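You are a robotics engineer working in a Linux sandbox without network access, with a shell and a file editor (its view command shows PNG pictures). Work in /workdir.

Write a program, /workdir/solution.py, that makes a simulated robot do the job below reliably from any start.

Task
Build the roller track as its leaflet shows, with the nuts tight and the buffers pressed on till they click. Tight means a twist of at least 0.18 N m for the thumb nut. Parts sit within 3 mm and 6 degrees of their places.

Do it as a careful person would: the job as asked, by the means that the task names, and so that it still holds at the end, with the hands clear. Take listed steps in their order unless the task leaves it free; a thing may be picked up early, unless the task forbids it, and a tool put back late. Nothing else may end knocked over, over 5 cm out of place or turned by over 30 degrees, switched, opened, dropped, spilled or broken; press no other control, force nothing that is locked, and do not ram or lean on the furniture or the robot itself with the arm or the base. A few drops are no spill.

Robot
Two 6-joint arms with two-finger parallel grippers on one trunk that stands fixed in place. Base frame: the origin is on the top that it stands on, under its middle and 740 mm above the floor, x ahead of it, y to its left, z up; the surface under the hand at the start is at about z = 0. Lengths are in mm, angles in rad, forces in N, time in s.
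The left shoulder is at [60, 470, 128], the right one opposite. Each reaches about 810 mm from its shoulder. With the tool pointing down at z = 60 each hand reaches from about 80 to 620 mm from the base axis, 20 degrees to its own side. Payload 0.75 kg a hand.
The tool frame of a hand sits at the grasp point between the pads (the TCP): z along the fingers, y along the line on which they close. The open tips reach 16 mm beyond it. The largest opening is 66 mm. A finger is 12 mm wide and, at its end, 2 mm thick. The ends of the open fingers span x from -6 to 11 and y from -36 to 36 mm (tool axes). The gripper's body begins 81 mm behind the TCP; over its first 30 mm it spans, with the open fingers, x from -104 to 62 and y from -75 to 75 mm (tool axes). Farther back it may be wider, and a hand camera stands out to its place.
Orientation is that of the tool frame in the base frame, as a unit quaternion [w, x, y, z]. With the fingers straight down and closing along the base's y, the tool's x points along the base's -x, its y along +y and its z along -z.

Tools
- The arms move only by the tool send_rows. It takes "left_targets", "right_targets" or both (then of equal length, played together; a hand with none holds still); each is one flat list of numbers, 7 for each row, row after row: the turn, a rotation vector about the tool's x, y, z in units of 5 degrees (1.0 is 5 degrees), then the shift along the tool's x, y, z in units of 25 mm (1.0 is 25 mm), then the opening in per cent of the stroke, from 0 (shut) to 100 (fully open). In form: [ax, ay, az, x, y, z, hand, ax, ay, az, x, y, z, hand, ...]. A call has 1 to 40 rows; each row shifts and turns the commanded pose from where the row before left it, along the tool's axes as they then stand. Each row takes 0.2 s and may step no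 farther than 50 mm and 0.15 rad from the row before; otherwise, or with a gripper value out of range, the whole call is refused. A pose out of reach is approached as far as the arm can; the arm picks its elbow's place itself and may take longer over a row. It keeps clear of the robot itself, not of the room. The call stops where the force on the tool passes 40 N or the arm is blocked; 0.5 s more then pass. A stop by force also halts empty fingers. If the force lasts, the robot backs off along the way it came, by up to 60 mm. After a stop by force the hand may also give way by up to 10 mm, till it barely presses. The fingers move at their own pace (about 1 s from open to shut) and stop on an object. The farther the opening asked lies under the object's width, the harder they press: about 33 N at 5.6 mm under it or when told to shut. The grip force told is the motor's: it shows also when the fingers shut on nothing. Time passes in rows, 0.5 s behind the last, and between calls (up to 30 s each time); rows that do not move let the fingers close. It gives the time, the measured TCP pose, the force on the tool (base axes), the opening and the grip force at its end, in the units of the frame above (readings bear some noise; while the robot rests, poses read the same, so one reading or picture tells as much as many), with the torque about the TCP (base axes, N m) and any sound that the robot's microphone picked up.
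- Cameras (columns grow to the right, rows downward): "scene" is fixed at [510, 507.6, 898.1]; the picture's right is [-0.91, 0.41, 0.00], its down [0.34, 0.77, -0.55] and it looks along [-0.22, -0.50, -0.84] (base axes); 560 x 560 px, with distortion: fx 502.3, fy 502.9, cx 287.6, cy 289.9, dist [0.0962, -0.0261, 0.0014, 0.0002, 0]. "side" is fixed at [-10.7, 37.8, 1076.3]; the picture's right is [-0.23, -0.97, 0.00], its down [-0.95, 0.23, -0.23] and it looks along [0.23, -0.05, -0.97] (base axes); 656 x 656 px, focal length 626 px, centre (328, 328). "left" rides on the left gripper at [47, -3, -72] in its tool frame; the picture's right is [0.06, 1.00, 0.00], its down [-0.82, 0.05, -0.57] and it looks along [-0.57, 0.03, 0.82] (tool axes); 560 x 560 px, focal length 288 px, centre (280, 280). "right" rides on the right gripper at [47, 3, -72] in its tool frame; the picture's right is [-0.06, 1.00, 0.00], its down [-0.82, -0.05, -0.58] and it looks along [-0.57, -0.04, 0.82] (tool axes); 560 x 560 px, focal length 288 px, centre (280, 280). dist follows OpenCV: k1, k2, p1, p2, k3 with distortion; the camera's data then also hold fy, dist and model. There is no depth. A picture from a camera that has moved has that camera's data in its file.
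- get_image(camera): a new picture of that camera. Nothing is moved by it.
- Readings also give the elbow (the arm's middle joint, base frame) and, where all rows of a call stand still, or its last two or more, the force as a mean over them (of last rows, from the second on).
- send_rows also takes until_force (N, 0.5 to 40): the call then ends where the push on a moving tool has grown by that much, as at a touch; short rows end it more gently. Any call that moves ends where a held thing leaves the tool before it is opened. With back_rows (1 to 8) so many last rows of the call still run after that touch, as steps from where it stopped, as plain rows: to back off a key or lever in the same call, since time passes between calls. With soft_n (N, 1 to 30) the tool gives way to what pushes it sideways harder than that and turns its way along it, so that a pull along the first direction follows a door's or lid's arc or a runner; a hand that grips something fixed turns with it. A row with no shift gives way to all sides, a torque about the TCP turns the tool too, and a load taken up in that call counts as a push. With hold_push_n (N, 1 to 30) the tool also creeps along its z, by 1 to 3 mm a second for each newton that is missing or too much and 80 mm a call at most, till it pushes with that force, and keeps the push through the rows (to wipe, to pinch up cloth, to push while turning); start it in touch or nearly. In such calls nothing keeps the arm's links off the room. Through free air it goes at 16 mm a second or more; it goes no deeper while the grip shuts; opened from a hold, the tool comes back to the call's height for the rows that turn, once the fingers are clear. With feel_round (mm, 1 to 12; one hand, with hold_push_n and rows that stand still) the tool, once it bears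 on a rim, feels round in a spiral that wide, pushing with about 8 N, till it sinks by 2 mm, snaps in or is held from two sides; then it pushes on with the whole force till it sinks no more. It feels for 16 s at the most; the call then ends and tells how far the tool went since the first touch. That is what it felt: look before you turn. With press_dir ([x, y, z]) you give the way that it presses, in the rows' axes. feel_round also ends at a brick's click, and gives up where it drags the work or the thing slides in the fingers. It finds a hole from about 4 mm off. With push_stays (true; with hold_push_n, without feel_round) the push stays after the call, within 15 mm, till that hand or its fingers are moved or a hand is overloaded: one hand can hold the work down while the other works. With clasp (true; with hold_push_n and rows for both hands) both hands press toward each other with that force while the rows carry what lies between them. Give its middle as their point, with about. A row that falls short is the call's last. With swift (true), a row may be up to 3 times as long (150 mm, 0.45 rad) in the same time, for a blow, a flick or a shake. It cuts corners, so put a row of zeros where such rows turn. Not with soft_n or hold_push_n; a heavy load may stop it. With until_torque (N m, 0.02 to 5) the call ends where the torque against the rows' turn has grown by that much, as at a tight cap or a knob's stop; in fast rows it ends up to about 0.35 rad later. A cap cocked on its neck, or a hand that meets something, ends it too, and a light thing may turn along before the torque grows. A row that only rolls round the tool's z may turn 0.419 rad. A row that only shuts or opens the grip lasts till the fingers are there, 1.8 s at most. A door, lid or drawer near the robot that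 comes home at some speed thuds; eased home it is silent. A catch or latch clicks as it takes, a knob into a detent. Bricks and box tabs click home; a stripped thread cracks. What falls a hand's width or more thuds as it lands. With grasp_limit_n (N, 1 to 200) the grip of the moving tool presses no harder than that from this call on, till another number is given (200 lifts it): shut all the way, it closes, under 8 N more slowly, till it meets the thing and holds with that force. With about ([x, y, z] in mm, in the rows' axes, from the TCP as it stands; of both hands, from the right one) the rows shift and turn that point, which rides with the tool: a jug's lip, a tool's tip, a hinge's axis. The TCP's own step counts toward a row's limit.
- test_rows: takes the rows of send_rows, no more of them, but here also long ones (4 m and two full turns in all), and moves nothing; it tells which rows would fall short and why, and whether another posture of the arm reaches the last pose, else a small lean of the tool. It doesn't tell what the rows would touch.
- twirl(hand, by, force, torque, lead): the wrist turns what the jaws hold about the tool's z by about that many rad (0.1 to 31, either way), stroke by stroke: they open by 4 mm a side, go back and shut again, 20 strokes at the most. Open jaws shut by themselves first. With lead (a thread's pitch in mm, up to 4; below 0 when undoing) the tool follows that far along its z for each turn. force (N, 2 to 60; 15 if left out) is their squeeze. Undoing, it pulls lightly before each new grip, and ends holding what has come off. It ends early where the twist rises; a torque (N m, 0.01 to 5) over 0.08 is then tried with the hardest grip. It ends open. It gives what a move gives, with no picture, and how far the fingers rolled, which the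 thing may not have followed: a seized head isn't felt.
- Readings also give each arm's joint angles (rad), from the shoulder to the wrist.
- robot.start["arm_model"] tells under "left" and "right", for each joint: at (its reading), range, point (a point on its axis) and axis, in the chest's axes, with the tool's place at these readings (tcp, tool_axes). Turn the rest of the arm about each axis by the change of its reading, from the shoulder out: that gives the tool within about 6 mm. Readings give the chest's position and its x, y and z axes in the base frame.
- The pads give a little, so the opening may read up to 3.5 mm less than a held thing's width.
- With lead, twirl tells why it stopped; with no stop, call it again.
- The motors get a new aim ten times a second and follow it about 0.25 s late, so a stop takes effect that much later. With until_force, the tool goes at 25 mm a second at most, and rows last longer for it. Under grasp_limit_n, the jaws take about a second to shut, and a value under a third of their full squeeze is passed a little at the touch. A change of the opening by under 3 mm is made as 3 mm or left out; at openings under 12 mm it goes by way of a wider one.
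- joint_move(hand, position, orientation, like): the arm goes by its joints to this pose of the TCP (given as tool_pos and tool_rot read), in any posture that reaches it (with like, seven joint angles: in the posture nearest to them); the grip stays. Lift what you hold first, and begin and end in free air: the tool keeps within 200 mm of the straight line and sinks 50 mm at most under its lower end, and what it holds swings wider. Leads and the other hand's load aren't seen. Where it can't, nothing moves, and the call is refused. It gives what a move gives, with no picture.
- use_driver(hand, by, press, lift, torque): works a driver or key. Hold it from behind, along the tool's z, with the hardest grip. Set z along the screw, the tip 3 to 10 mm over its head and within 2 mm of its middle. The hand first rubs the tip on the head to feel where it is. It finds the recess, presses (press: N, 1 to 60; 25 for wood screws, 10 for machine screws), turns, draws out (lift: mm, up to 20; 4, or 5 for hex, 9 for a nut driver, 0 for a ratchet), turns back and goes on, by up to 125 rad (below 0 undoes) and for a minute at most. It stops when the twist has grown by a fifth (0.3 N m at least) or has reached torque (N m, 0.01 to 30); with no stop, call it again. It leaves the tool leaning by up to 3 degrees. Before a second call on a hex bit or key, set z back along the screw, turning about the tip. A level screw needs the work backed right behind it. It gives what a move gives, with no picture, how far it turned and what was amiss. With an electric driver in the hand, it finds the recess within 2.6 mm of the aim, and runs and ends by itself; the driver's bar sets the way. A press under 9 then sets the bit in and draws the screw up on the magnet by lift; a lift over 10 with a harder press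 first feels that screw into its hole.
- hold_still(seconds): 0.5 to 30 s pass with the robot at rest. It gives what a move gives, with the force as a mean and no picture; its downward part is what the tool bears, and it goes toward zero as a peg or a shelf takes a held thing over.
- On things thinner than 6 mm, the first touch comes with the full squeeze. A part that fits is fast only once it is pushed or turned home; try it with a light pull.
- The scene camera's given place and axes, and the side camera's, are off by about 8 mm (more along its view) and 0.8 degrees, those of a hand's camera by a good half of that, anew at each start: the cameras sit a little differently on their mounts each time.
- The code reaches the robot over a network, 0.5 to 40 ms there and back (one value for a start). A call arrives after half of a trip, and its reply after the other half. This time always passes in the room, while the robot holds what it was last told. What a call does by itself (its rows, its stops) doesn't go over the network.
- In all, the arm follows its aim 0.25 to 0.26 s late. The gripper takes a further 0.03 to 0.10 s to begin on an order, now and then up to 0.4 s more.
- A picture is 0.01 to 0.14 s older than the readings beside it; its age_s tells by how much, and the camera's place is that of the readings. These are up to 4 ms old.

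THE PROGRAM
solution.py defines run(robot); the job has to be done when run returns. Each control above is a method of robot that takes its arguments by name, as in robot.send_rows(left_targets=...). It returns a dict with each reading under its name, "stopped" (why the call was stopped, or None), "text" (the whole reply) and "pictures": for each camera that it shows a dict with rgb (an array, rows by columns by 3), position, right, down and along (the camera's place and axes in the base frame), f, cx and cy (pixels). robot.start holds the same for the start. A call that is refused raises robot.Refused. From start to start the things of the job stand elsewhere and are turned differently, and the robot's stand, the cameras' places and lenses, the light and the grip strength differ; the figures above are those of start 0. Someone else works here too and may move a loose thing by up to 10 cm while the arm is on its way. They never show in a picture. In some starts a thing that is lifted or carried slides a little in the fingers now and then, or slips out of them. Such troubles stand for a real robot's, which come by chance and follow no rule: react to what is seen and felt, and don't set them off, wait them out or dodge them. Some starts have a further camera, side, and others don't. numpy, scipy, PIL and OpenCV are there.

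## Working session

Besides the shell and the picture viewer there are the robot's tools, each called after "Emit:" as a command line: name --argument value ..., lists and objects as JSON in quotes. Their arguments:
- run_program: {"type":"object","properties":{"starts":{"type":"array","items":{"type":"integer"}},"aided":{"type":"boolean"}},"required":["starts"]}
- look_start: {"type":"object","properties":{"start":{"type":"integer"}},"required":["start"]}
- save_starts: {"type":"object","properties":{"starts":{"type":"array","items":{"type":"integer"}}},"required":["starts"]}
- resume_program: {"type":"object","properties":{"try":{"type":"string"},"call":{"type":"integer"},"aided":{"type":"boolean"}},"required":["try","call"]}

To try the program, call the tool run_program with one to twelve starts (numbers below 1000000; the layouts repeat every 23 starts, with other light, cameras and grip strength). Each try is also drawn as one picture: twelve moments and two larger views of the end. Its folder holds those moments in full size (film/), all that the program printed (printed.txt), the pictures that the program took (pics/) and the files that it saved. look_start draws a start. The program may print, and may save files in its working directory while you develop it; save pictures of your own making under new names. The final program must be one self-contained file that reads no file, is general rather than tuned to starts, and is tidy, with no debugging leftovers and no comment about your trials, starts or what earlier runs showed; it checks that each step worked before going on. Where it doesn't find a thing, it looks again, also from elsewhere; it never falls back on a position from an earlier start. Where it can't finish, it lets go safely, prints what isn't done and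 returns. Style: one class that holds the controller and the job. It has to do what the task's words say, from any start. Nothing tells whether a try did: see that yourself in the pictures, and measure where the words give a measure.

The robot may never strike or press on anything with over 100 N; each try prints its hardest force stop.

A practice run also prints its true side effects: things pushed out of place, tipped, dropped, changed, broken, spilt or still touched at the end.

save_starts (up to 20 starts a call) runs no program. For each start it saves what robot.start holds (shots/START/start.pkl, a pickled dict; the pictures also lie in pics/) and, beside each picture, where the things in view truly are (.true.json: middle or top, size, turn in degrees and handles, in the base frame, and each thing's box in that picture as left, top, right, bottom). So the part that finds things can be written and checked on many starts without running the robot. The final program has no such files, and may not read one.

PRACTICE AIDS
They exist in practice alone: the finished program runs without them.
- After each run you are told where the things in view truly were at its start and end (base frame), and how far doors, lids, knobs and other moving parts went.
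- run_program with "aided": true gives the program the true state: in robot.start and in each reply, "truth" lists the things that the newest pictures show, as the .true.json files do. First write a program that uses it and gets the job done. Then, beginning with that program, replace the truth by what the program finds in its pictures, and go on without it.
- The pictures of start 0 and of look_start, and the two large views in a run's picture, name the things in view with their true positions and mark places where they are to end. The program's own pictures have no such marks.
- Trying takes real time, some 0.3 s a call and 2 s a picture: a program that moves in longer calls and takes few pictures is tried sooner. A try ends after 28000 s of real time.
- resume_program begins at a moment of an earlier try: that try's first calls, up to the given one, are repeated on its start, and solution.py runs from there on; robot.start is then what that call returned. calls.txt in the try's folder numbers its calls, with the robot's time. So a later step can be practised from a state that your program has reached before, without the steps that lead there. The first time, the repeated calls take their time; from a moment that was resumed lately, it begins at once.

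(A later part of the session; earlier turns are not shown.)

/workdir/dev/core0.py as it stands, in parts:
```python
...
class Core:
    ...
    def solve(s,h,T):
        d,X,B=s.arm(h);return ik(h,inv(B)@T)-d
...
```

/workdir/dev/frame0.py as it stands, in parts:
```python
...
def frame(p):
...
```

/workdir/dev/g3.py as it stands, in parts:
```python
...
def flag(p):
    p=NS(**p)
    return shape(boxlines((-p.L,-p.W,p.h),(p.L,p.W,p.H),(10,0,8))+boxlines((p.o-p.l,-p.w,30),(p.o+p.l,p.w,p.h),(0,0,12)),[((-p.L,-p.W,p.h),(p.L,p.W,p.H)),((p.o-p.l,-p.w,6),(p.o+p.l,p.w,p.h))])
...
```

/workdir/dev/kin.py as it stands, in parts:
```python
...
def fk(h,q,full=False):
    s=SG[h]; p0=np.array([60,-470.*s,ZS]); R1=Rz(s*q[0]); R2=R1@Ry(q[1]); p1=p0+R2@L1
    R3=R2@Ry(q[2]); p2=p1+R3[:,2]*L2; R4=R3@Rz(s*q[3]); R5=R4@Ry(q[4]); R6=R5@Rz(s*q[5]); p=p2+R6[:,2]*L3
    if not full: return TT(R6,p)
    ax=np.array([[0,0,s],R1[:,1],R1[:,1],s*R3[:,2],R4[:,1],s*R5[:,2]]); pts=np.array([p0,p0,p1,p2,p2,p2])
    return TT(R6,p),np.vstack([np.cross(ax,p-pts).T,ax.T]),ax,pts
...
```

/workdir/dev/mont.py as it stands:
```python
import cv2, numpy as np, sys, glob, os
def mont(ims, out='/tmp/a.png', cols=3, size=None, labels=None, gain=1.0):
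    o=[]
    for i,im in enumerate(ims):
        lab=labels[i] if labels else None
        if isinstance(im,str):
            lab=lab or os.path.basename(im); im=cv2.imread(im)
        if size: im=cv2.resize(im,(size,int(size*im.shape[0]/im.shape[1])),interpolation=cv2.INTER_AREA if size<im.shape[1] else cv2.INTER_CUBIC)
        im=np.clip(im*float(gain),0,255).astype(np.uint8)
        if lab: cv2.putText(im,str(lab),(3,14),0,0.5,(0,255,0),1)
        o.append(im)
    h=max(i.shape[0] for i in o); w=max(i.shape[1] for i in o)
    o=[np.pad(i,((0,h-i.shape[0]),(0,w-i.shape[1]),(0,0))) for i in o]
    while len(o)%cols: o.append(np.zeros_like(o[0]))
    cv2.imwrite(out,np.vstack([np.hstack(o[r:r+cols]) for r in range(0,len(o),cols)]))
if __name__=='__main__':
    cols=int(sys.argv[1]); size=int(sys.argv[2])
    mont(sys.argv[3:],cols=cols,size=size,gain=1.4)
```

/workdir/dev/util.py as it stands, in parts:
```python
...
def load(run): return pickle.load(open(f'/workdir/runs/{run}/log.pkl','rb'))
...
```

```bash
mkdir -p /workdir/dev/src; cd /workdir/dev/src; cat > 1_geometry.py <<'E'
"""Build the roller track in the leaflet's order: rollers, buffers, stop plate, rails, thumb nuts, flag.

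The arms are first calibrated on pictures of the track's frame. Each part is then found by its colour, measured by
fitting its edges, carried by whichever arm reaches (with a stop on the way where one grip won't do), set in and
checked in a new picture. Lengths are in mm and angles in rad; a pose is a 4 x 4 matrix.
"""
import itertools
from types import SimpleNamespace as Record

import cv2
import numpy as np
from numpy.linalg import inv, norm
from scipy.spatial.transform import Rotation

X, Y, Z = np.eye(3)
DEG = np.pi / 180


# ------------------------------------------------------------------------------------------------ rigid motions

def shift(*offset):
    pose = np.eye(4)
    pose[:3, 3] = np.ravel(offset)
    return pose


def turn(vector):
    pose = np.eye(4)
    pose[:3, :3] = cv2.Rodrigues(np.asarray(vector, float))[0]
    return pose


def twist(six):
    """The pose for a shift and a rotation vector."""
    return shift(six[:3]) @ turn(six[3:])


def untwist(pose):
    return np.r_[pose[:3, 3], Rotation.from_matrix(pose[:3, :3]).as_rotvec()]


def apply(pose, points):
    return np.asarray(points, float) @ pose[:3, :3].T + pose[:3, 3]


def adjoint(pose):
    """Carries a small twist from a pose's own axes into those of its parent."""
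    out = np.kron(np.eye(2), pose[:3, :3])
    out[:3, 3:] = np.cross(pose[:3, 3], pose[:3, :3].T).T
    return out


def spread(sigmas, axes):
    """The covariance of a twist whose six standard deviations are given along other axes."""
    carry = adjoint(axes)
    return carry @ np.diag(np.square(sigmas)) @ carry.T


def facing(pose):
    """A pose's rotation alone."""
    return shift(-pose[:3, 3]) @ pose


def upright(pose):
    """The pose on the table with the same place and heading."""
    return shift(*pose[:2, 3], 0) @ turn(Z * np.arctan2(pose[1, 0], pose[0, 0]))


def between(start, end, share):
    return shift((end[:3, 3] - start[:3, 3]) * share) @ start @ turn(untwist(inv(start) @ end)[3:] * share)


# ------------------------------------------------------------------------------------------------------ the arms

DOWN = np.diag([-1., 1, -1, 1])
SIDE = {"left": -1, "right": 1}
OTHER = {"left": "right", "right": "left"}
SHOULDER = {"left": np.array([60., 470, 128]), "right": np.array([60., -470, 128])}
UPPER_ARM, FOREARM, HAND = np.array([59.5, 0, 300]), 300., 199.7
JOINT_LOW = np.array([-2.9, -1.7, 0.55, -2.9, 0.25, -2.97])
JOINT_HIGH = np.array([2.9, 1.17, 2.95, 2.9, 2.13, 2.97])
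RAISED = np.array([0, -0.05, 1.55, 0, 1.65, 0])
PLAY = np.array([2.6, 14, 7, 1.6, 3.5, 3]) * 1e-3      # how far friction lets each joint trail its aim
SAG = np.array([0, -4, -1, 0, 0, 0]) * 1e-3            # the middle of that play
STROKE = 66.
PAD = np.array([4., 0, 8])                             # the middle of the pads, in the tool's axes
CAMERA = {"left": shift(50.5, -2, -78) @ turn(np.array([-28, -26.5, 83.5]) * DEG),
          "right": shift(51.5, 3, -77.5) @ turn(np.array([-26.8, -28.8, 90.5]) * DEG)}


def chain(hand, joints):
    """The tool's pose at these joint angles, with each joint's axis and a point on it."""
    side = SIDE[hand]
    pose, axes, points = shift(SHOULDER[hand]), [], []
    for axis, angle, link in zip((side * Z, Y, Y, side * Z, Y, side * Z), joints,
                                 (0 * Z, UPPER_ARM, FOREARM * Z, 0 * Z, 0 * Z, HAND * Z)):
        axes.append(pose[:3, :3] @ axis)
        points.append(pose[:3, 3])
        pose = pose @ turn(axis * angle) @ shift(link)
    return pose, np.array(axes), np.array(points)


def forward(hand, joints):
    return chain(hand, joints)[0]


def jacobian(hand, joints, point=(0, 0, 0)):
    pose, axes, points = chain(hand, joints)
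    return np.vstack([np.cross(axes, apply(pose, point) - points).T, axes.T])


def inverse(hand, pose):
    """The joint angles for a pose, elbow up; out of reach the arm comes out stretched."""
    side, upper = SIDE[hand], norm(UPPER_ARM)
    wrist = pose[:3, 3] - pose[:3, 2] * HAND - SHOULDER[hand]
    heading, kink = np.arctan2(wrist[1], wrist[0]), np.arctan2(UPPER_ARM[0], UPPER_ARM[2])
    bend = np.arccos(min(1, max(-1, (wrist @ wrist - upper ** 2 - FOREARM ** 2) / (2 * upper * FOREARM))))
    lean = (np.arctan2(np.hypot(*wrist[:2]), wrist[2])
            - np.arctan2(FOREARM * np.sin(bend), upper + FOREARM * np.cos(bend)))
    rest = turn(-Y * (lean + bend)) @ turn(-Z * heading) @ pose
    return np.array([side * heading, lean - kink, bend + kink, side * np.arctan2(rest[1, 2], rest[0, 2]),
                     np.arctan2(np.hypot(*rest[:2, 2]), rest[2, 2]), side * np.arctan2(rest[2, 1], -rest[2, 0])])


def joint_room(joints):
    """How far the joints are from the nearest end of their working range."""
    return min((joints - JOINT_LOW).min(), (JOINT_HIGH - joints).min())


def gripper_balls(gap):
    """Balls (x, y, z, radius) in the tool's axes that cover the gripper; those of its body include a margin."""
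    balls = []
    for z in (16, 12, 8, 3, -3, -10, -18, -27, -37, -46, -55, -64):
        back, front, inner, outer = (np.interp(-z, (-16, 37, 52, 73), ends) for ends in
                                     ((-1.5, -22, -29, -23), (9, 20, 27, 25), (0, 5.5, 7, 7), (2.4, 25, 31, 32)))
        balls += [(x, side * (gap / 2 + y), z, (16 - z) / 20) for side in (1, -1) for y in (inner, outer)
                  for x in np.linspace(back, front, 3 if z > -5 else 5)]
    balls += [(x, y, -87, 20) for x in (-18, 14) for y in np.linspace(-66, 66, 7)]
    balls += [(55, 0, -85, 16), (36, 0, -86, 10), (-50, 0, -122, 18), (-12, 0, -120, 36), (-10, 0, -160, 45)]
    balls += [(x, y, z, 20) for x, z in ((-78, -118), (-100, -106), (-104, -122)) for y in (-14, 14)]
    return np.array(balls + [(0, 0, -HAND, 48)])


def finger_outline(gap):
    """Sharp edges of the two fingers, by which a hand's camera finds its own place."""
    lines = []
    for side in (1, -1):
        front, back, root, low, high = (np.array((x, side * (gap / 2 + y), z)) for x, y, z in (
            (9, -0.05, 15.5), (-1.43, -0.1, 15.97), (-26.14, 6.82, -51.7), (8.54, 2.26, 14.8), (19.03, 24.84, -37)))
        lines += [(front, back, 8), (back, root, 40),
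                  (low + (high - low) * 0.03, low + (high - low) * (0.9 if gap > 45 else 0.7), 30)]
    return solid(lines)


def finger_hulls(gap):
    """Corners of convex pieces that hide what lies behind the fingers."""
    blade = [(9, 0, 16), (-1.5, 0, 16), (9, 2.4, 16), (-1.5, 2.4, 16),
             (-27, 6.8, -52), (-27, 30, -52), (19.5, 25, -37), (18.5, 5.5, -37)]
    root = [(x, y, z) for x, z in ((19, -37), (25, -42), (28, -52), (24, -78), (-22, -78), (-26, -55))
            for y in (6.5, 33)]
    return [(np.array(piece) + Y * gap / 2) * (1, side, 1) for piece in (blade, root) for side in (1, -1)]


E
cat > 2_shapes.py <<'E'
# -------------------------------------------------------------------------------------------------------- shapes

def solid(lines=(), rings=(), boxes=(), drums=()):
    """A shape: edges to look for in pictures, and the boxes and drums that it fills.

    A line is (from, to, points), a ring (axis, middle, radius, points), a box two opposite corners and a drum
    (axis, middle, radius, half length, points on each line of its outline). An axis is 0, 1 or 2.
    """
    points, ways = [np.zeros((0, 3))], [np.zeros((0, 3))]
    for start, end, count in lines:
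        way = np.subtract(end, start)
        points.append(start + np.outer(np.arange(1, count + 1) / (count + 1), way))
        ways.append(np.tile(way / norm(way), (count, 1)))
    for axis, middle, radius, count in rings:
        angles, plane = np.arange(count) * 2 * np.pi / count, np.delete(np.eye(3), axis, 0)
        points.append(middle + radius * np.c_[np.cos(angles), np.sin(angles)] @ plane)
        ways.append(np.c_[-np.sin(angles), np.cos(angles)] @ plane)
    boxes = np.sort(np.reshape(boxes, (-1, 2, 3)).astype(float), 1)
    corners = [*boxes.reshape(-1, 3), np.zeros(3)]
    for axis, middle, radius, half, _ in drums:
        size = np.where(np.arange(3) == axis, half, radius)
        corners += [middle - size, middle + size]
    return Record(points=np.vstack(points), ways=np.vstack(ways), boxes=boxes, drums=drums,
                  low=np.min(corners, 0), high=np.max(corners, 0))


def box_lines(low, high, counts):
    """The twelve edges of a box, with so many points on those along x, y and z."""
    lines = []
    for corner in itertools.product(*zip(low, high)):
        lines += [(corner, np.where(np.arange(3) == axis, high, corner), counts[axis])
                  for axis in range(3) if corner[axis] == low[axis]]
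    return lines


def distance(shape, points, far=40.):
    """How far points (in the shape's axes) lie outside it; values above far are lower bounds."""
    def outside(excess):
        return norm(np.maximum(excess, 0), axis=-1) + np.minimum(excess.max(-1), 0)

    out = outside(np.maximum(shape.low - points, points - shape.high))
    near = out < far
    if near.any():
        points = points[near]
        gaps = [outside(np.maximum(shape.boxes[:, :1] - points, points - shape.boxes[:, 1:]))]
        for axis, middle, radius, half, _ in shape.drums:
            offset = points - middle
            gaps.append(outside(np.c_[norm(np.delete(offset, axis, 1), axis=1) - radius, abs(offset[:, axis]) - half]))
        out[near] = np.vstack(gaps).min(0)
    return out


def hidden(shape, points, eye, grow):
    """Which points the shape, grown by so much, hides from the eye."""
    rays = eye - points
    rays[abs(rays) < 1e-9] = 1e-9
    first = (shape.boxes[:, 0] - grow - points[:, None]) / rays[:, None]
    last = (shape.boxes[:, 1] + grow - points[:, None]) / rays[:, None]
    out = (np.minimum(first, last).max(2).clip(0) < np.maximum(first, last).min(2).clip(None, 1)).any(1)
    for axis, middle, radius, half, _ in shape.drums:
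        offset = points - middle
        across, way = np.delete(offset, axis, 1), np.delete(rays, axis, 1)
        length = (way ** 2).sum(1)
        nearest = -(across * way).sum(1) / length
        chord = np.sqrt((nearest ** 2 - ((across ** 2).sum(1) - (radius + grow) ** 2) / length).clip(0))
        ends = np.sort([(end * (half + grow) - offset[:, axis]) / rays[:, axis] for end in (-1, 1)], 0)
        out |= np.maximum(ends[0], nearest - chord).clip(0) < np.minimum(ends[1], nearest + chord).clip(None, 1)
    return out


# The frame's axes: x toward the buffer end, the flag's socket at +y, z up from the table.
FRAME_TOP = 49.8
NOTCHES = 86.6 - 46.04 * np.arange(6)
BRAKE_NOTCHES = (0, 3)
STUDS = [(x, y) for y in (78, -78) for x in (63.57, -120.56)]
PINS = [(131.63, 32), (131.63, -32)]
PLATE_SLOT = 154.69
SOCKET = ((117.5, 72.4, FRAME_TOP), (137.85, 85.8, 71.6))


def frame_shape():
    end, top = 168.5, FRAME_TOP
    lines, rings, boxes, drums = box_lines(*SOCKET, (4, 4, 4)), [], [SOCKET], []
    cuts = [(x, 5.7, 4.37, 39.2) for x in NOTCHES[::-1]] + [(PLATE_SLOT, 4.7, 3.24, 16.5)]
    for side in (1, -1):
        inner, joint, outer = side * 65, side * 76, side * 87
        lines += [((-end, y, z), (end, y, z), count) for y, z, count in ((outer, top, 60), (outer, 0, 12))]
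        for x in (end, -end):
            lines += [((x, outer, top), (x, inner, top), 8)] + [((x, y, 0), (x, y, top), 5) for y in (inner, outer)]
        boxes.append(((-end, joint, 0), (end, outer, top)))
        x = -end
        for middle, mouth, half, floor in cuts:
            lines += [((x, inner, top), (middle - mouth, inner, top), 8),
                      ((middle - half, inner, floor), (middle + half, inner, floor), 2)]
            for wall in (-1, 1):
                lines += [((middle + wall * mouth, inner, top), (middle + wall * mouth, joint, top), 3),
                          ((middle + wall * half, inner, floor), (middle + wall * half, inner, top - 3), 2)]
            boxes += [((x, inner, 0), (middle - mouth, joint, top)),
                      ((middle - mouth, inner, 0), (middle + mouth, joint, floor))]
            x = middle + mouth
        lines.append(((x, inner, top), (end, inner, top), 2))
        boxes.append(((x, inner, 0), (end, joint, top)))
    for places, foot, tip, radius in ((STUDS, top, 76, 2.97), (PINS, 31.4, 47.9, 2.85)):
        drums += [(2, (x, y, (foot + tip - 1.5) / 2), 3.92, (tip - 1.5 - foot) / 2, 6) for x, y in places]
        rings += [(2, (x, y, tip), radius, 10) for x, y in places]
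    for near, far, height in ((148.5, 114.9, 31.4), (16.3, -23.3, 19.5), (-123.8, -163.4, 19.5)):
        boxes.append(((near, -65, 0), (far, 65, height)))
        lines += [((x, -65, height), (x, 65, height), 25) for x in (near, far)]
        lines += [((near, y, height), (far, y, height), 8) for y in (-65, 65)]
    return solid(lines, rings, boxes, drums)


def roller_shape():
    rings = [(0, side * x * X, radius, count) for side in (1, -1)
             for x, radius, count in ((59.4, 13.8, 24), (62.9, 12.3, 16))]
    return solid(rings=rings, drums=[(0, 0 * X, 14, 59.4, 20), (0, 0 * X, 12.3, 62.9, 0), (0, 0 * X, 4, 74.5, 0)])


def rail_shape():
    box = (-136, -11, -9), (136, 11, 9)
    return solid(box_lines(*box, (30, 6, 3)), [(2, (x, 0, 9), 4.5, 12) for x in (-92.07, 92.07)], [box])


def plate_shape():
    lines = [((-71, y, z), (71, y, z), 20) for y in (-3, 3) for z in (-39, 39)]
    lines += [((x, y, -35), (x, y, 35), 12) for y in (-3, 3) for x in (-75, 75)]
    return solid(lines, boxes=[((-75, -3, -39), (75, 3, 39))])


def flag_shape():
    head, stem = ((-23, -2.5, 16), (23, 2.5, 60)), ((-6, -2.5, -60), (6, 2.5, 16))
    return solid(box_lines(*head, (10, 1, 8)) + box_lines(*stem, (2, 0, 12)), boxes=[head, stem])


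def nut_shape():
    return solid(rings=[(2, 9 * Z, 13.2, 24), (2, -5 * Z, 13.2, 16), (2, 9 * Z, 4.25, 20)],
                 drums=[(2, 2 * Z, 13.2, 7, 3), (2, 0 * Z, 8, 9, 0)])


def buffer_shape():
    return solid(rings=[(2, -20 * Z, 11, 32), (2, 19.6 * Z, 9.2, 32)],
                 drums=[(2, -1.3 * Z, 11, 18.7, 10), (2, 0 * Z, 9.2, 19.6, 0)])


def grid(*ranges):
    return np.array(list(itertools.product(*ranges)), float)


def spins(axis, count):
    return [turn(axis * 2 * np.pi * k / count) for k in range(count)]


def roller_kind(colour, count):
    return Record(
        shape=roller_shape(), colour=colour, count=count, width=28, play=9, lift=26, depth=12,
        skin=grid(range(-50, 51, 10), [0], [0]), balls=[(x, 0, 0, 14 if abs(x) < 55 else 4) for x in range(-70, 71, 10)],
        alike=[flip @ spin for flip in spins(Z, 2) for spin in spins(X, 48)],
        holds=[(0, 0, 0)], tilts=(0, 12, 24),
        rests=[(np.eye(4), height, (120, 28), (height,)) for height in (22, 14)])


# For each kind of part, in axes at its middle:
#   width, play  what the fingers close on, and how much wider they open to go round it
#   lift, depth  how far above its place it is free to travel, and how far it goes into its place
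#   skin, balls  points that show its colour, and balls that cover it
#   alike        turns that leave it looking the same
#   holds, tilts where the pads may take it (x, z, cost), and at what angles from above (degrees, either way)
#   rests        how it may lie: turn, height, size of its outline from above, heights at which it fills that outline
KINDS = {
    "steel roller": roller_kind("grey", 4),
    "brake roller": roller_kind("orange", 2),
    "buffer": Record(
        shape=buffer_shape(), colour="black", count=2, width=22, play=12, lift=30, depth=16.5,
        skin=grid([-4, 4], [-4, 4], [-14, 0, 14]), balls=[(0, 0, z, 12) for z in (-9, 0, 9)],
        alike=spins(Z, 24), holds=[(0, 9, 0)], tilts=(0, 15, 30, 45, 52, 60, 66, 78, 90, 105, 120),
        rests=[(turn(Y * 90 * DEG), 11, (40, 22), (11,)), (turn(Y * -90 * DEG), 11, (40, 22), (11,)),
               (np.eye(4), 20, (22, 22), (4, 36))]),
    "stop plate": Record(
        shape=plate_shape(), colour="red", count=1, width=6, play=16, lift=45, depth=33.5,
        skin=grid(range(-66, 67, 12), [0], (-10, 10, 30)), balls=grid(range(-70, 71, 14), [0], range(-35, 36, 14), [4]),
        alike=spins(Z, 2), holds=[(0, 26, 0), (-30, 28, 0.6), (30, 28, 0.6)], tilts=(0, 15, 30, 42),
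        rests=[(np.eye(4), 45, (150, 6), (30, 80))]),
    "rail": Record(
        shape=rail_shape(), colour="yellow", count=2, width=22, play=11, lift=36, depth=26.2,
        skin=grid(range(-130, 131, 20), (-6, 6), [8]), balls=[(x, 0, 0, 12) for x in range(-126, 127, 14)],
        alike=spins(Z, 2), holds=[(0, 3, 0), (0, 6, 0.3)], tilts=(0, 10, 20, 30, 40),
        rests=[(np.eye(4), 9, (272, 22), (2, 17))]),
    "thumb nut": Record(
        shape=nut_shape(), colour="yellow", count=4, width=26.5, play=11, lift=16, depth=2,
        skin=grid((-7, 7), (-7, 7), (3, 8)), balls=[(0, 0, 2, 14)],
        alike=spins(Z, 12), holds=[(0, 3.5, 0)], tilts=(0, 12, 24, 36),
        rests=[(np.eye(4), 9, (26, 26), (6, 17))]),
    "flag": Record(
        shape=flag_shape(), colour="blue", count=1, width=5, play=16, lift=32, depth=21.8,
        skin=np.r_[grid((-19, 19), [0], (20, 32, 44, 56)), grid([0], [0], range(-30, 15, 10))],
        balls=np.r_[grid((-18, 0, 18), [0], (21, 38, 55), [6]), grid([0], [0], range(-54, 15, 10), [6])],
        alike=spins(Z, 2), holds=[(0, 44, 0)], tilts=(0, 15, 30, 45, 55),
        rests=[(np.eye(4), 66, (46, 5), (86, 122))]),
}
FRAME = frame_shape()
LEAFLET = solid(box_lines((0, -215, 0), (1, 215, 305), (0, 40, 30)), boxes=[((0, -215, 0), (4, 215, 305))])
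LEAFLET_LEAN = turn(Y * 28.6 * DEG)
TRAY = solid(boxes=[((-81, -135, 0), (81, 135, 6)), ((65, -135, 0), (81, 135, 26)), ((-65, -135, 0), (-81, 135, 26))])
HOLDERS = {"stop plate": solid(boxes=[((-50, -28, -45), (50, 28, -23)), ((-90, -28, -45), (90, 28, -39))]),
           "flag": solid(boxes=[((-13, -9.5, -66), (13, 9.5, -40)), ((-20, -28, -66), (20, 28, -60))])}
ROBOT = solid(drums=[(2, (0, 0, 30), 48, 30, 0), (2, (-8, 0, 130), 32, 130, 0), (2, (-25, 0, 400), 35, 200, 0)]
              + [(2, (60, y, half), radius, half, 0) for y in (470, -470) for radius, half in ((116, 8), (72, 70))])


E
cat > 3_vision.py <<'E'
# -------------------------------------------------------------------------------------------------------- vision

def make_view(picture, camera, gap):
    """Prepare a hand camera's picture; camera is its pose on the tool, gap that of the fingers."""
    rgb = picture["rgb"].astype(np.float32)
    level = np.median(rgb[::8, ::8].sum(2)) / 3 + 10
    soft = cv2.GaussianBlur(np.log(rgb + 0.25 * level), (0, 0), 0.7)
    dx, dy = cv2.Sobel(soft, -1, 1, 0) / 8, cv2.Sobel(soft, -1, 0, 1) / 8
    tensor = cv2.GaussianBlur(np.dstack([(dx * dx - dy * dy).sum(2), 2 * (dx * dy).sum(2), (dx * dx + dy * dy).sum(2)]),
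                              (0, 0), 0.9)
    view = Record(image=cv2.GaussianBlur(rgb / level, (0, 0), 0.6), slopes=tensor[..., :2] / (tensor[..., 2:] + 9e-4),
                  focal=picture["f"], centre=np.array([picture["cx"], picture["cy"]]) - 0.5, colours=colours(rgb))
    fingers = np.zeros(rgb.shape[:2], np.uint8)
    for hull in finger_hulls(gap) if gap is not None else ():
        cv2.fillConvexPoly(fingers, cv2.convexHull(project(view, apply(inv(camera), hull)).astype(np.int32)), 1)
    view.free = cv2.dilate(fingers, np.ones((7, 7), np.uint8)) == 0
    return view


def colours(rgb):
    """A mask for each colour of the job, judged against the wood of the table."""
    red, green, blue = np.log(cv2.GaussianBlur(rgb, (0, 0), 0.8) + 3).transpose(2, 0, 1)
    red, blue = red - green, blue - green
    wood = (abs(red - 0.23) < 0.2) & (abs(blue + 0.4) < 0.25) & (green > 3.6)
    usual = [np.median(plane[wood]) for plane in (red, green, blue)] if wood.mean() > 0.05 else (0.22, 4.4, -0.35)
    red, light, blue = red - usual[0], green - usual[1], blue - usual[2]
    cool = blue - red
    return {"yellow": (blue < -0.38) & (red < 0.18 - 0.2 * blue), "orange": (blue < -0.3) & (red > 0.3),
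            "red": (red > 0.5) & (blue > -0.4), "blue": cool > 1.15, "slate": (cool > 0.5) & (light > -1.3),
            "black": (light < -0.75) & (cool > 0.2), "grey": (cool > 0.27) & (cool < 1) & (light > -0.75),
            "white": (cool > 0.27) & (cool < 0.85) & (light > -0.25), "wood": wood}


def project(view, points):
    return points[..., :2] / np.maximum(points[..., 2:], 1e-3) * view.focal + view.centre


def sample(image, pixels, border=cv2.BORDER_CONSTANT):
    return cv2.remap(image, pixels.astype(np.float32), None, cv2.INTER_LINEAR, borderMode=border)


def lookup(mask, pixels):
    """A mask's values at pixels; False at the picture's border and beyond."""
    index = np.rint(pixels.clip(0, len(mask) - 1)).astype(int)
    return mask[index[..., 1], index[..., 0]] & (index.min(-1) >= 3) & (index.max(-1) < len(mask) - 3)


def in_sight(view, points, others):
    """Which points, in the camera's axes, are in the picture and hidden neither by the fingers nor by others."""
    seen = (points[:, 2] > 15) & lookup(view.free, project(view, points))
    for shape, pose in others:
        back = inv(pose)
        seen[seen] = ~hidden(shape, apply(back, points[seen]), back[:3, 3], 0.8)
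    return seen


def visible_edges(view, shape, pose, others):
    """The edge points that show when the shape has this pose in the camera's axes, with their pixels, their
    normals in the picture and how a twist of the shape moves them along those normals."""
    eye = inv(pose)[:3, 3]
    points, ways = [shape.points], [shape.ways]
    for axis, middle, radius, half, count in shape.drums:
        along = np.eye(3)[axis]
        toward = (eye - middle) * (1 - along)
        near = min(radius / norm(toward), 1)
        toward = toward / norm(toward)
        for side in (1, -1) if count else ():
            rim = middle + radius * (near * toward + side * np.sqrt(1 - near ** 2) * np.cross(along, toward))
            points.append(rim + np.outer(np.linspace(-half, half, count + 2)[1:-1], along))
            ways.append(np.tile(along, (count, 1)))
    points, ways = np.vstack(points), np.vstack(ways)
    placed = apply(pose, points)
    pixels = project(view, placed)
    tangents = project(view, apply(pose, points + 0.1 * ways)) - pixels
    lengths = norm(tangents, axis=1)
    keep = lengths * placed[:, 2] > 0.025 * view.focal
    keep[keep] = in_sight(view, placed[keep], others)
    keep[keep] = ~hidden(shape, points[keep], eye, -0.25)
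    points, placed, normals = points[keep], placed[keep], tangents[keep, ::-1] * (1, -1) / lengths[keep, None]
    pull = np.c_[normals, -(normals * placed[:, :2]).sum(1) / placed[:, 2]] * view.focal / placed[:, 2:] @ pose[:3, :3]
    return Record(points=points, pixels=pixels[keep], normals=normals, motion=np.c_[pull, np.cross(points, pull)])


def edge_offsets(view, edges, reach):
    """Along each normal, where the three strongest edges of the picture lie and how much they count."""
    steps = np.arange(-reach - 1.5, reach + 1.6, 0.5)
    pixels = edges.pixels[:, None] + steps[:, None] * edges.normals[:, None]
    along = edges.normals[:, None, ::-1] * (1, -1)
    profile = sum(sample(view.image, pixels + along * k, cv2.BORDER_REPLICATE) for k in (-1, 0, 1)) / 3
    change = norm(profile[:, 2:] - profile[:, :-2], axis=2)
    before, here, after = change[:, :-2], change[:, 1:-1], change[:, 2:]
    peak = (here > before) & (here >= after) & lookup(view.free, pixels[:, 2:-2])
    offsets = steps[2:-2] + peak * 0.25 * (before - after) / np.minimum(before - 2 * here + after, -1e-9)
    strength = peak * here / (norm(profile[:, 2:-2], axis=2) + 0.4)
    best = np.argsort(-strength, 1)[:, :3]
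    strength, offsets = np.take_along_axis(strength, best, 1), np.take_along_axis(offsets, best, 1)
    return offsets, strength ** 2 / (strength ** 2 + 0.025 ** 2) * np.sqrt(strength / (strength[:, :1] + 1e-9))


def refine(view, shape, guess, doubt, start, others=(), rounds=((5, 2.5), (3, 1.2), (2, 0.7))):
    """Pull a shape's edges from a start onto those of the picture, held by a guess with the covariance doubt."""
    fit, hold = Record(pose=start, score=0., count=0, information=np.zeros((6, 6))), inv(doubt)
    for reach, width in rounds:
        edges = visible_edges(view, shape, fit.pose, others)
        if len(edges.points) < 6:
            return Record(pose=start, score=0., count=0, information=np.zeros((6, 6)))
        offsets, strength = edge_offsets(view, edges, reach)
        step, drift, scale = np.zeros(6), untwist(inv(guess) @ fit.pose), max(width, 1) ** -2
        for _ in range(6):
            weights = strength * np.exp(-0.5 * ((offsets - (edges.motion @ step)[:, None]) / width) ** 2)
            weights = weights / (weights.sum(1, keepdims=True) + 0.25) * scale
            information = (edges.motion.T * weights.sum(1)) @ edges.motion
            step = np.linalg.solve(information + hold, edges.motion.T @ (weights * offsets).sum(1) - hold @ drift)
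        score = (strength * np.exp(-0.5 * (offsets - (edges.motion @ step)[:, None]) ** 2)).max(1).mean()
        fit = Record(pose=fit.pose @ twist(step), score=score, count=len(edges.points), information=information)
    return fit


def locate(view, shape, guess, doubt, others=(), tries=1500):
    """The best fit of a shape near a guess: a random search on the directions of edges, then refinement."""
    edges, random = visible_edges(view, shape, guess, others), np.random.default_rng(0)
    if len(edges.points) < 6:
        return refine(view, shape, guess, doubt, guess, others)
    chosen = random.permutation(len(edges.points))[:240]
    across, down = edges.normals[chosen].T
    wanted, root = np.c_[across ** 2 - down ** 2, 2 * across * down].astype(np.float32), np.linalg.cholesky(doubt)
    variances, axes = np.linalg.eigh(2 * root.T @ edges.motion.T @ edges.motion @ root / len(edges.points))
    reach, root, slopes = np.sqrt(variances.clip(1e-9)), root @ axes, view.slopes * view.free[..., None]

    def merit(trials, blur):
        twists = trials.reshape(-1, 6) @ root.T
        turned = edges.points[chosen] @ Rotation.from_rotvec(twists[:, 3:]).as_matrix().transpose(0, 2, 1)
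        found = sample(cv2.GaussianBlur(slopes, (0, 0), blur), project(view, apply(guess, turned + twists[:, None, :3])))
        return (found * wanted).sum(2).mean(1).reshape(trials.shape[:-1]) * np.exp(-(trials ** 2).sum(-1) / 150)

    blur = float(np.clip(reach.max() / 5, 1, 4))
    trials = random.normal(size=(tries, 6))
    trials, best = trials[np.argsort(-merit(trials, blur))], []
    while len(trials) and len(best) < 20:
        best.append(trials[0])
        trials = trials[norm((trials - trials[0]) * reach, axis=1) > 1.5 * blur]
    best = np.array(best)
    for width in np.maximum(blur * np.array([1, 0.8, 0.6, 0.5, 0.3, 0.3]), 0.7):
        trials = best[:, None] + random.normal(size=(len(best), 40, 6)) * np.minimum(0.5, 0.7 * width / reach)
        trials[:, 0] = best
        merits = merit(trials, width)
        best = trials[np.arange(len(best)), merits.argmax(1)][np.argsort(-merits.max(1))[:max(3, len(best) * 3 // 4)]]
    fits = [refine(view, shape, guess, doubt, guess @ twist(root @ trial), others) for trial in (np.zeros(6), *best)]
    return max(fits, key=lambda fit: fit.score * min(fit.count, len(edges.points) * 0.8)
               * np.exp(-norm(np.linalg.solve(root, untwist(inv(guess) @ fit.pose))) ** 2 / 300))


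def colour_share(view, kind, pose, others):
    """The share of a part's visible skin that has its colour, at this pose in the camera's axes."""
    points = apply(pose, kind.skin)
    points = points[in_sight(view, points, others)]
    return lookup(view.colours[kind.colour], project(view, points)).mean() if len(points) > 1 else 0.


MAP_CORNER, MAP_STEP = np.array([-80., -720]), 2.
MAP = np.stack(np.meshgrid(np.arange(390), np.arange(620)), -1) * MAP_STEP + MAP_CORNER


def from_above(view, colour, heights):
    """Maps of the table: where something of this colour may stand at all these heights, and what the view covers."""
    filled = covered = norm(MAP - view.pose[:2, 3], axis=2) < 1.5 * view.pose[2, 3]
    for height in heights:
        pixels = project(view, apply(inv(view.pose), np.dstack([MAP, np.full(MAP.shape[:2], height)])))
        filled = filled & (sample(view.colours[colour].astype(np.float32), pixels) > 0.4)
        covered = covered & (sample(view.free.astype(np.float32), pixels) > 0.9)
    return filled & covered, covered


def blobs(filled, size):
    """Poses on the table for the patches of a map that could be all or most of an outline of this size."""
    poses = []
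    for contour in cv2.findContours(filled.astype(np.uint8), cv2.RETR_EXTERNAL, cv2.CHAIN_APPROX_SIMPLE)[0]:
        middle, sides, angle = cv2.minAreaRect(contour)
        width, length = (np.sort(sides) + 1) * MAP_STEP
        if 0.55 * size[0] < length < 1.15 * size[0] + 12 and 0.4 * size[1] < width < 1.5 * size[1] + 8:
            pose = shift(*(MAP_CORNER + np.array(middle) * MAP_STEP), 0) @ turn(Z * (angle + 90 * (sides[0] < sides[1])) * DEG)
            missing = (size[0] - length) / 2
            poses += [pose @ shift(x, 0, 0) for x in ((-missing, missing) if missing > 8 else (0,))]
    return poses


def frame_guesses(view, count=4):
    """Where the frame may be, from its three slate crossbars with bare wood between them."""
    slate, wood = (from_above(view, colour, (20,))[0][::2, ::2].astype(np.float32) for colour in ("slate", "wood"))
    step, found = 2 * MAP_STEP, []
    x, y = np.meshgrid(*[np.arange(-46, 47) * step] * 2)
    for angle in np.arange(0, 180, 4) * DEG:
        along, across = x * np.cos(angle) + y * np.sin(angle), y * np.cos(angle) - x * np.sin(angle)
        inside = (abs(across) < 62) & (abs(along) < 156)
        bars = inside & ((abs(along) < 18) | (abs(along) > 120))
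        match = cv2.filter2D(slate - wood, -1, (2. * bars - 1. * (inside & ~bars)).astype(np.float32),
                             borderType=cv2.BORDER_CONSTANT)
        _, best, _, place = cv2.minMaxLoc(match)
        found.append((best, shift(*(MAP_CORNER + np.array(place) * step), 0) @ turn(Z * angle)))
    poses = []
    for _, pose in sorted(found, key=lambda entry: -entry[0]):
        if all(norm(pose[:, 3] - other[:, 3]) > 25 or abs(pose[:, 0] @ other[:, 0]) < 0.98 for other in poses):
            poses.append(pose)
    return [pose @ flip @ shift(4.7, 0, 0) for pose in poses[:count] for flip in spins(Z, 2)]


E
cd ..; cat > t3.py <<'E'
import time,pickle,sys
exec(open('src/1_geometry.py').read()+open('src/2_shapes.py').read()+open('src/3_vision.py').read())
from mont import mont
np.set_printoptions(linewidth=200,suppress=True,precision=2)
L=pickle.load(open('/workdir/runs/007_start1/log.pkl','rb'))
import kin
q=np.array([.3,.2,1.3,.2,1.5,.4]);print(abs(forward('left',q)-kin.fk('left',q)).max(),inverse('left',forward('left',q)))
t=time.time();[forward('left',q) for _ in range(1000)];print('fk',time.time()-t);T=forward('left',q);t=time.time();[inverse('left',T) for _ in range(1000)];print('ik',time.time()-t)
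for i in (13,30,19,36):
    e=L[i];v=make_view(e['pic'],e['X'],e['w']);v.pose=forward(e['h'],e['q'])@e['X'];t=time.time()
    G=frame_guesses(v,2);print('guess',time.time()-t)
    for g in G:
        t=time.time();T=inv(v.pose)@g;f=locate(v,FRAME,T,spread([8,8,.1,.001,.001,.04],np.eye(4))+spread([5,5,6,.03,.03,.03],inv(T)),tries=3000);print(i,untwist(g),round(f.score,2),f.count,untwist(shift(0,0,3.1)@e['T']@f.pose),round(time.time()-t,2))
E
python t3.py
```

```text
0.0 [0.3 0.2 1.3 0.2 1.5 0.4]
fk 0.10455441474914551
ik 0.04004406929016113
guess 0.17337799072265625
13 [167.84 -95.3    0.     0.     0.     1.61] 0.57 500 [180.39 -90.44  12.02   0.01   0.04   1.67] 0.25
13 [ 168.16 -104.7     0.      0.      0.     -1.54] 0.92 467 [ 181.29 -101.63   11.68   -0.04    0.01   -1.47] 0.2
13 [172.82 -99.37   0.     0.     0.     1.4 ] 0.43 532 [178.63 -92.34   5.8    0.04  -0.04   1.64] 0.21
13 [ 171.18 -108.63    0.     -0.     -0.     -1.75] 0.83 459 [ 181.36 -101.79   11.72   -0.03    0.     -1.48] 0.2
guess 0.19331908226013184
30 [171.84 -91.3    0.     0.     0.     1.61] 0.53 611 [178.41 -94.13  10.97  -0.03   0.04   1.61] 0.23
30 [ 172.16 -100.7     0.      0.      0.     -1.54] 0.91 599 [ 177.53 -100.75   11.55   -0.05    0.04   -1.54] 0.22
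30 [170.86 -91.44   0.     0.     0.     1.82] 0.53 609 [178.45 -94.07  11.06  -0.03   0.04   1.61] 0.23
30 [ 173.14 -100.56    0.      0.      0.     -1.33] 0.91 599 [ 177.53 -100.75   11.54   -0.05    0.04   -1.54] 0.23
guess 0.19077444076538086
19 [183.51 -91.33   0.     0.     0.     1.68] 0.52 657 [193.33 -90.78   0.35  -0.05  -0.02   1.69] 0.23
19 [ 184.49 -100.67    0.      0.      0.     -1.47] 0.84 692 [192.76 -98.66   0.27  -0.     0.    -1.45] 0.23
19 [178.55 -91.53   0.     0.     0.     1.88] 0.48 653 [192.47 -91.47  -0.35  -0.05   0.01   1.7 ] 0.22
19 [ 181.45 -100.47    0.      0.      0.     -1.26] 0.84 690 [192.76 -98.65   0.27  -0.     0.    -1.45] 0.22
guess 0.18091464042663574
36 [187.84 -95.3    0.     0.     0.     1.61] 0.55 642 [190.65 -89.38  -0.71  -0.02   0.     1.69] 0.22
36 [ 188.16 -104.7     0.      0.      0.     -1.54] 0.88 659 [191.49 -99.19  -0.08   0.    -0.    -1.45] 0.21
36 [180.82 -95.37   0.     0.     0.     1.4 ] 0.55 641 [190.8  -89.18  -0.83  -0.02   0.     1.69] 0.22
36 [ 179.18 -104.63    0.     -0.     -0.     -1.75] 0.88 659 [191.49 -99.19  -0.09   0.    -0.    -1.45] 0.22
```

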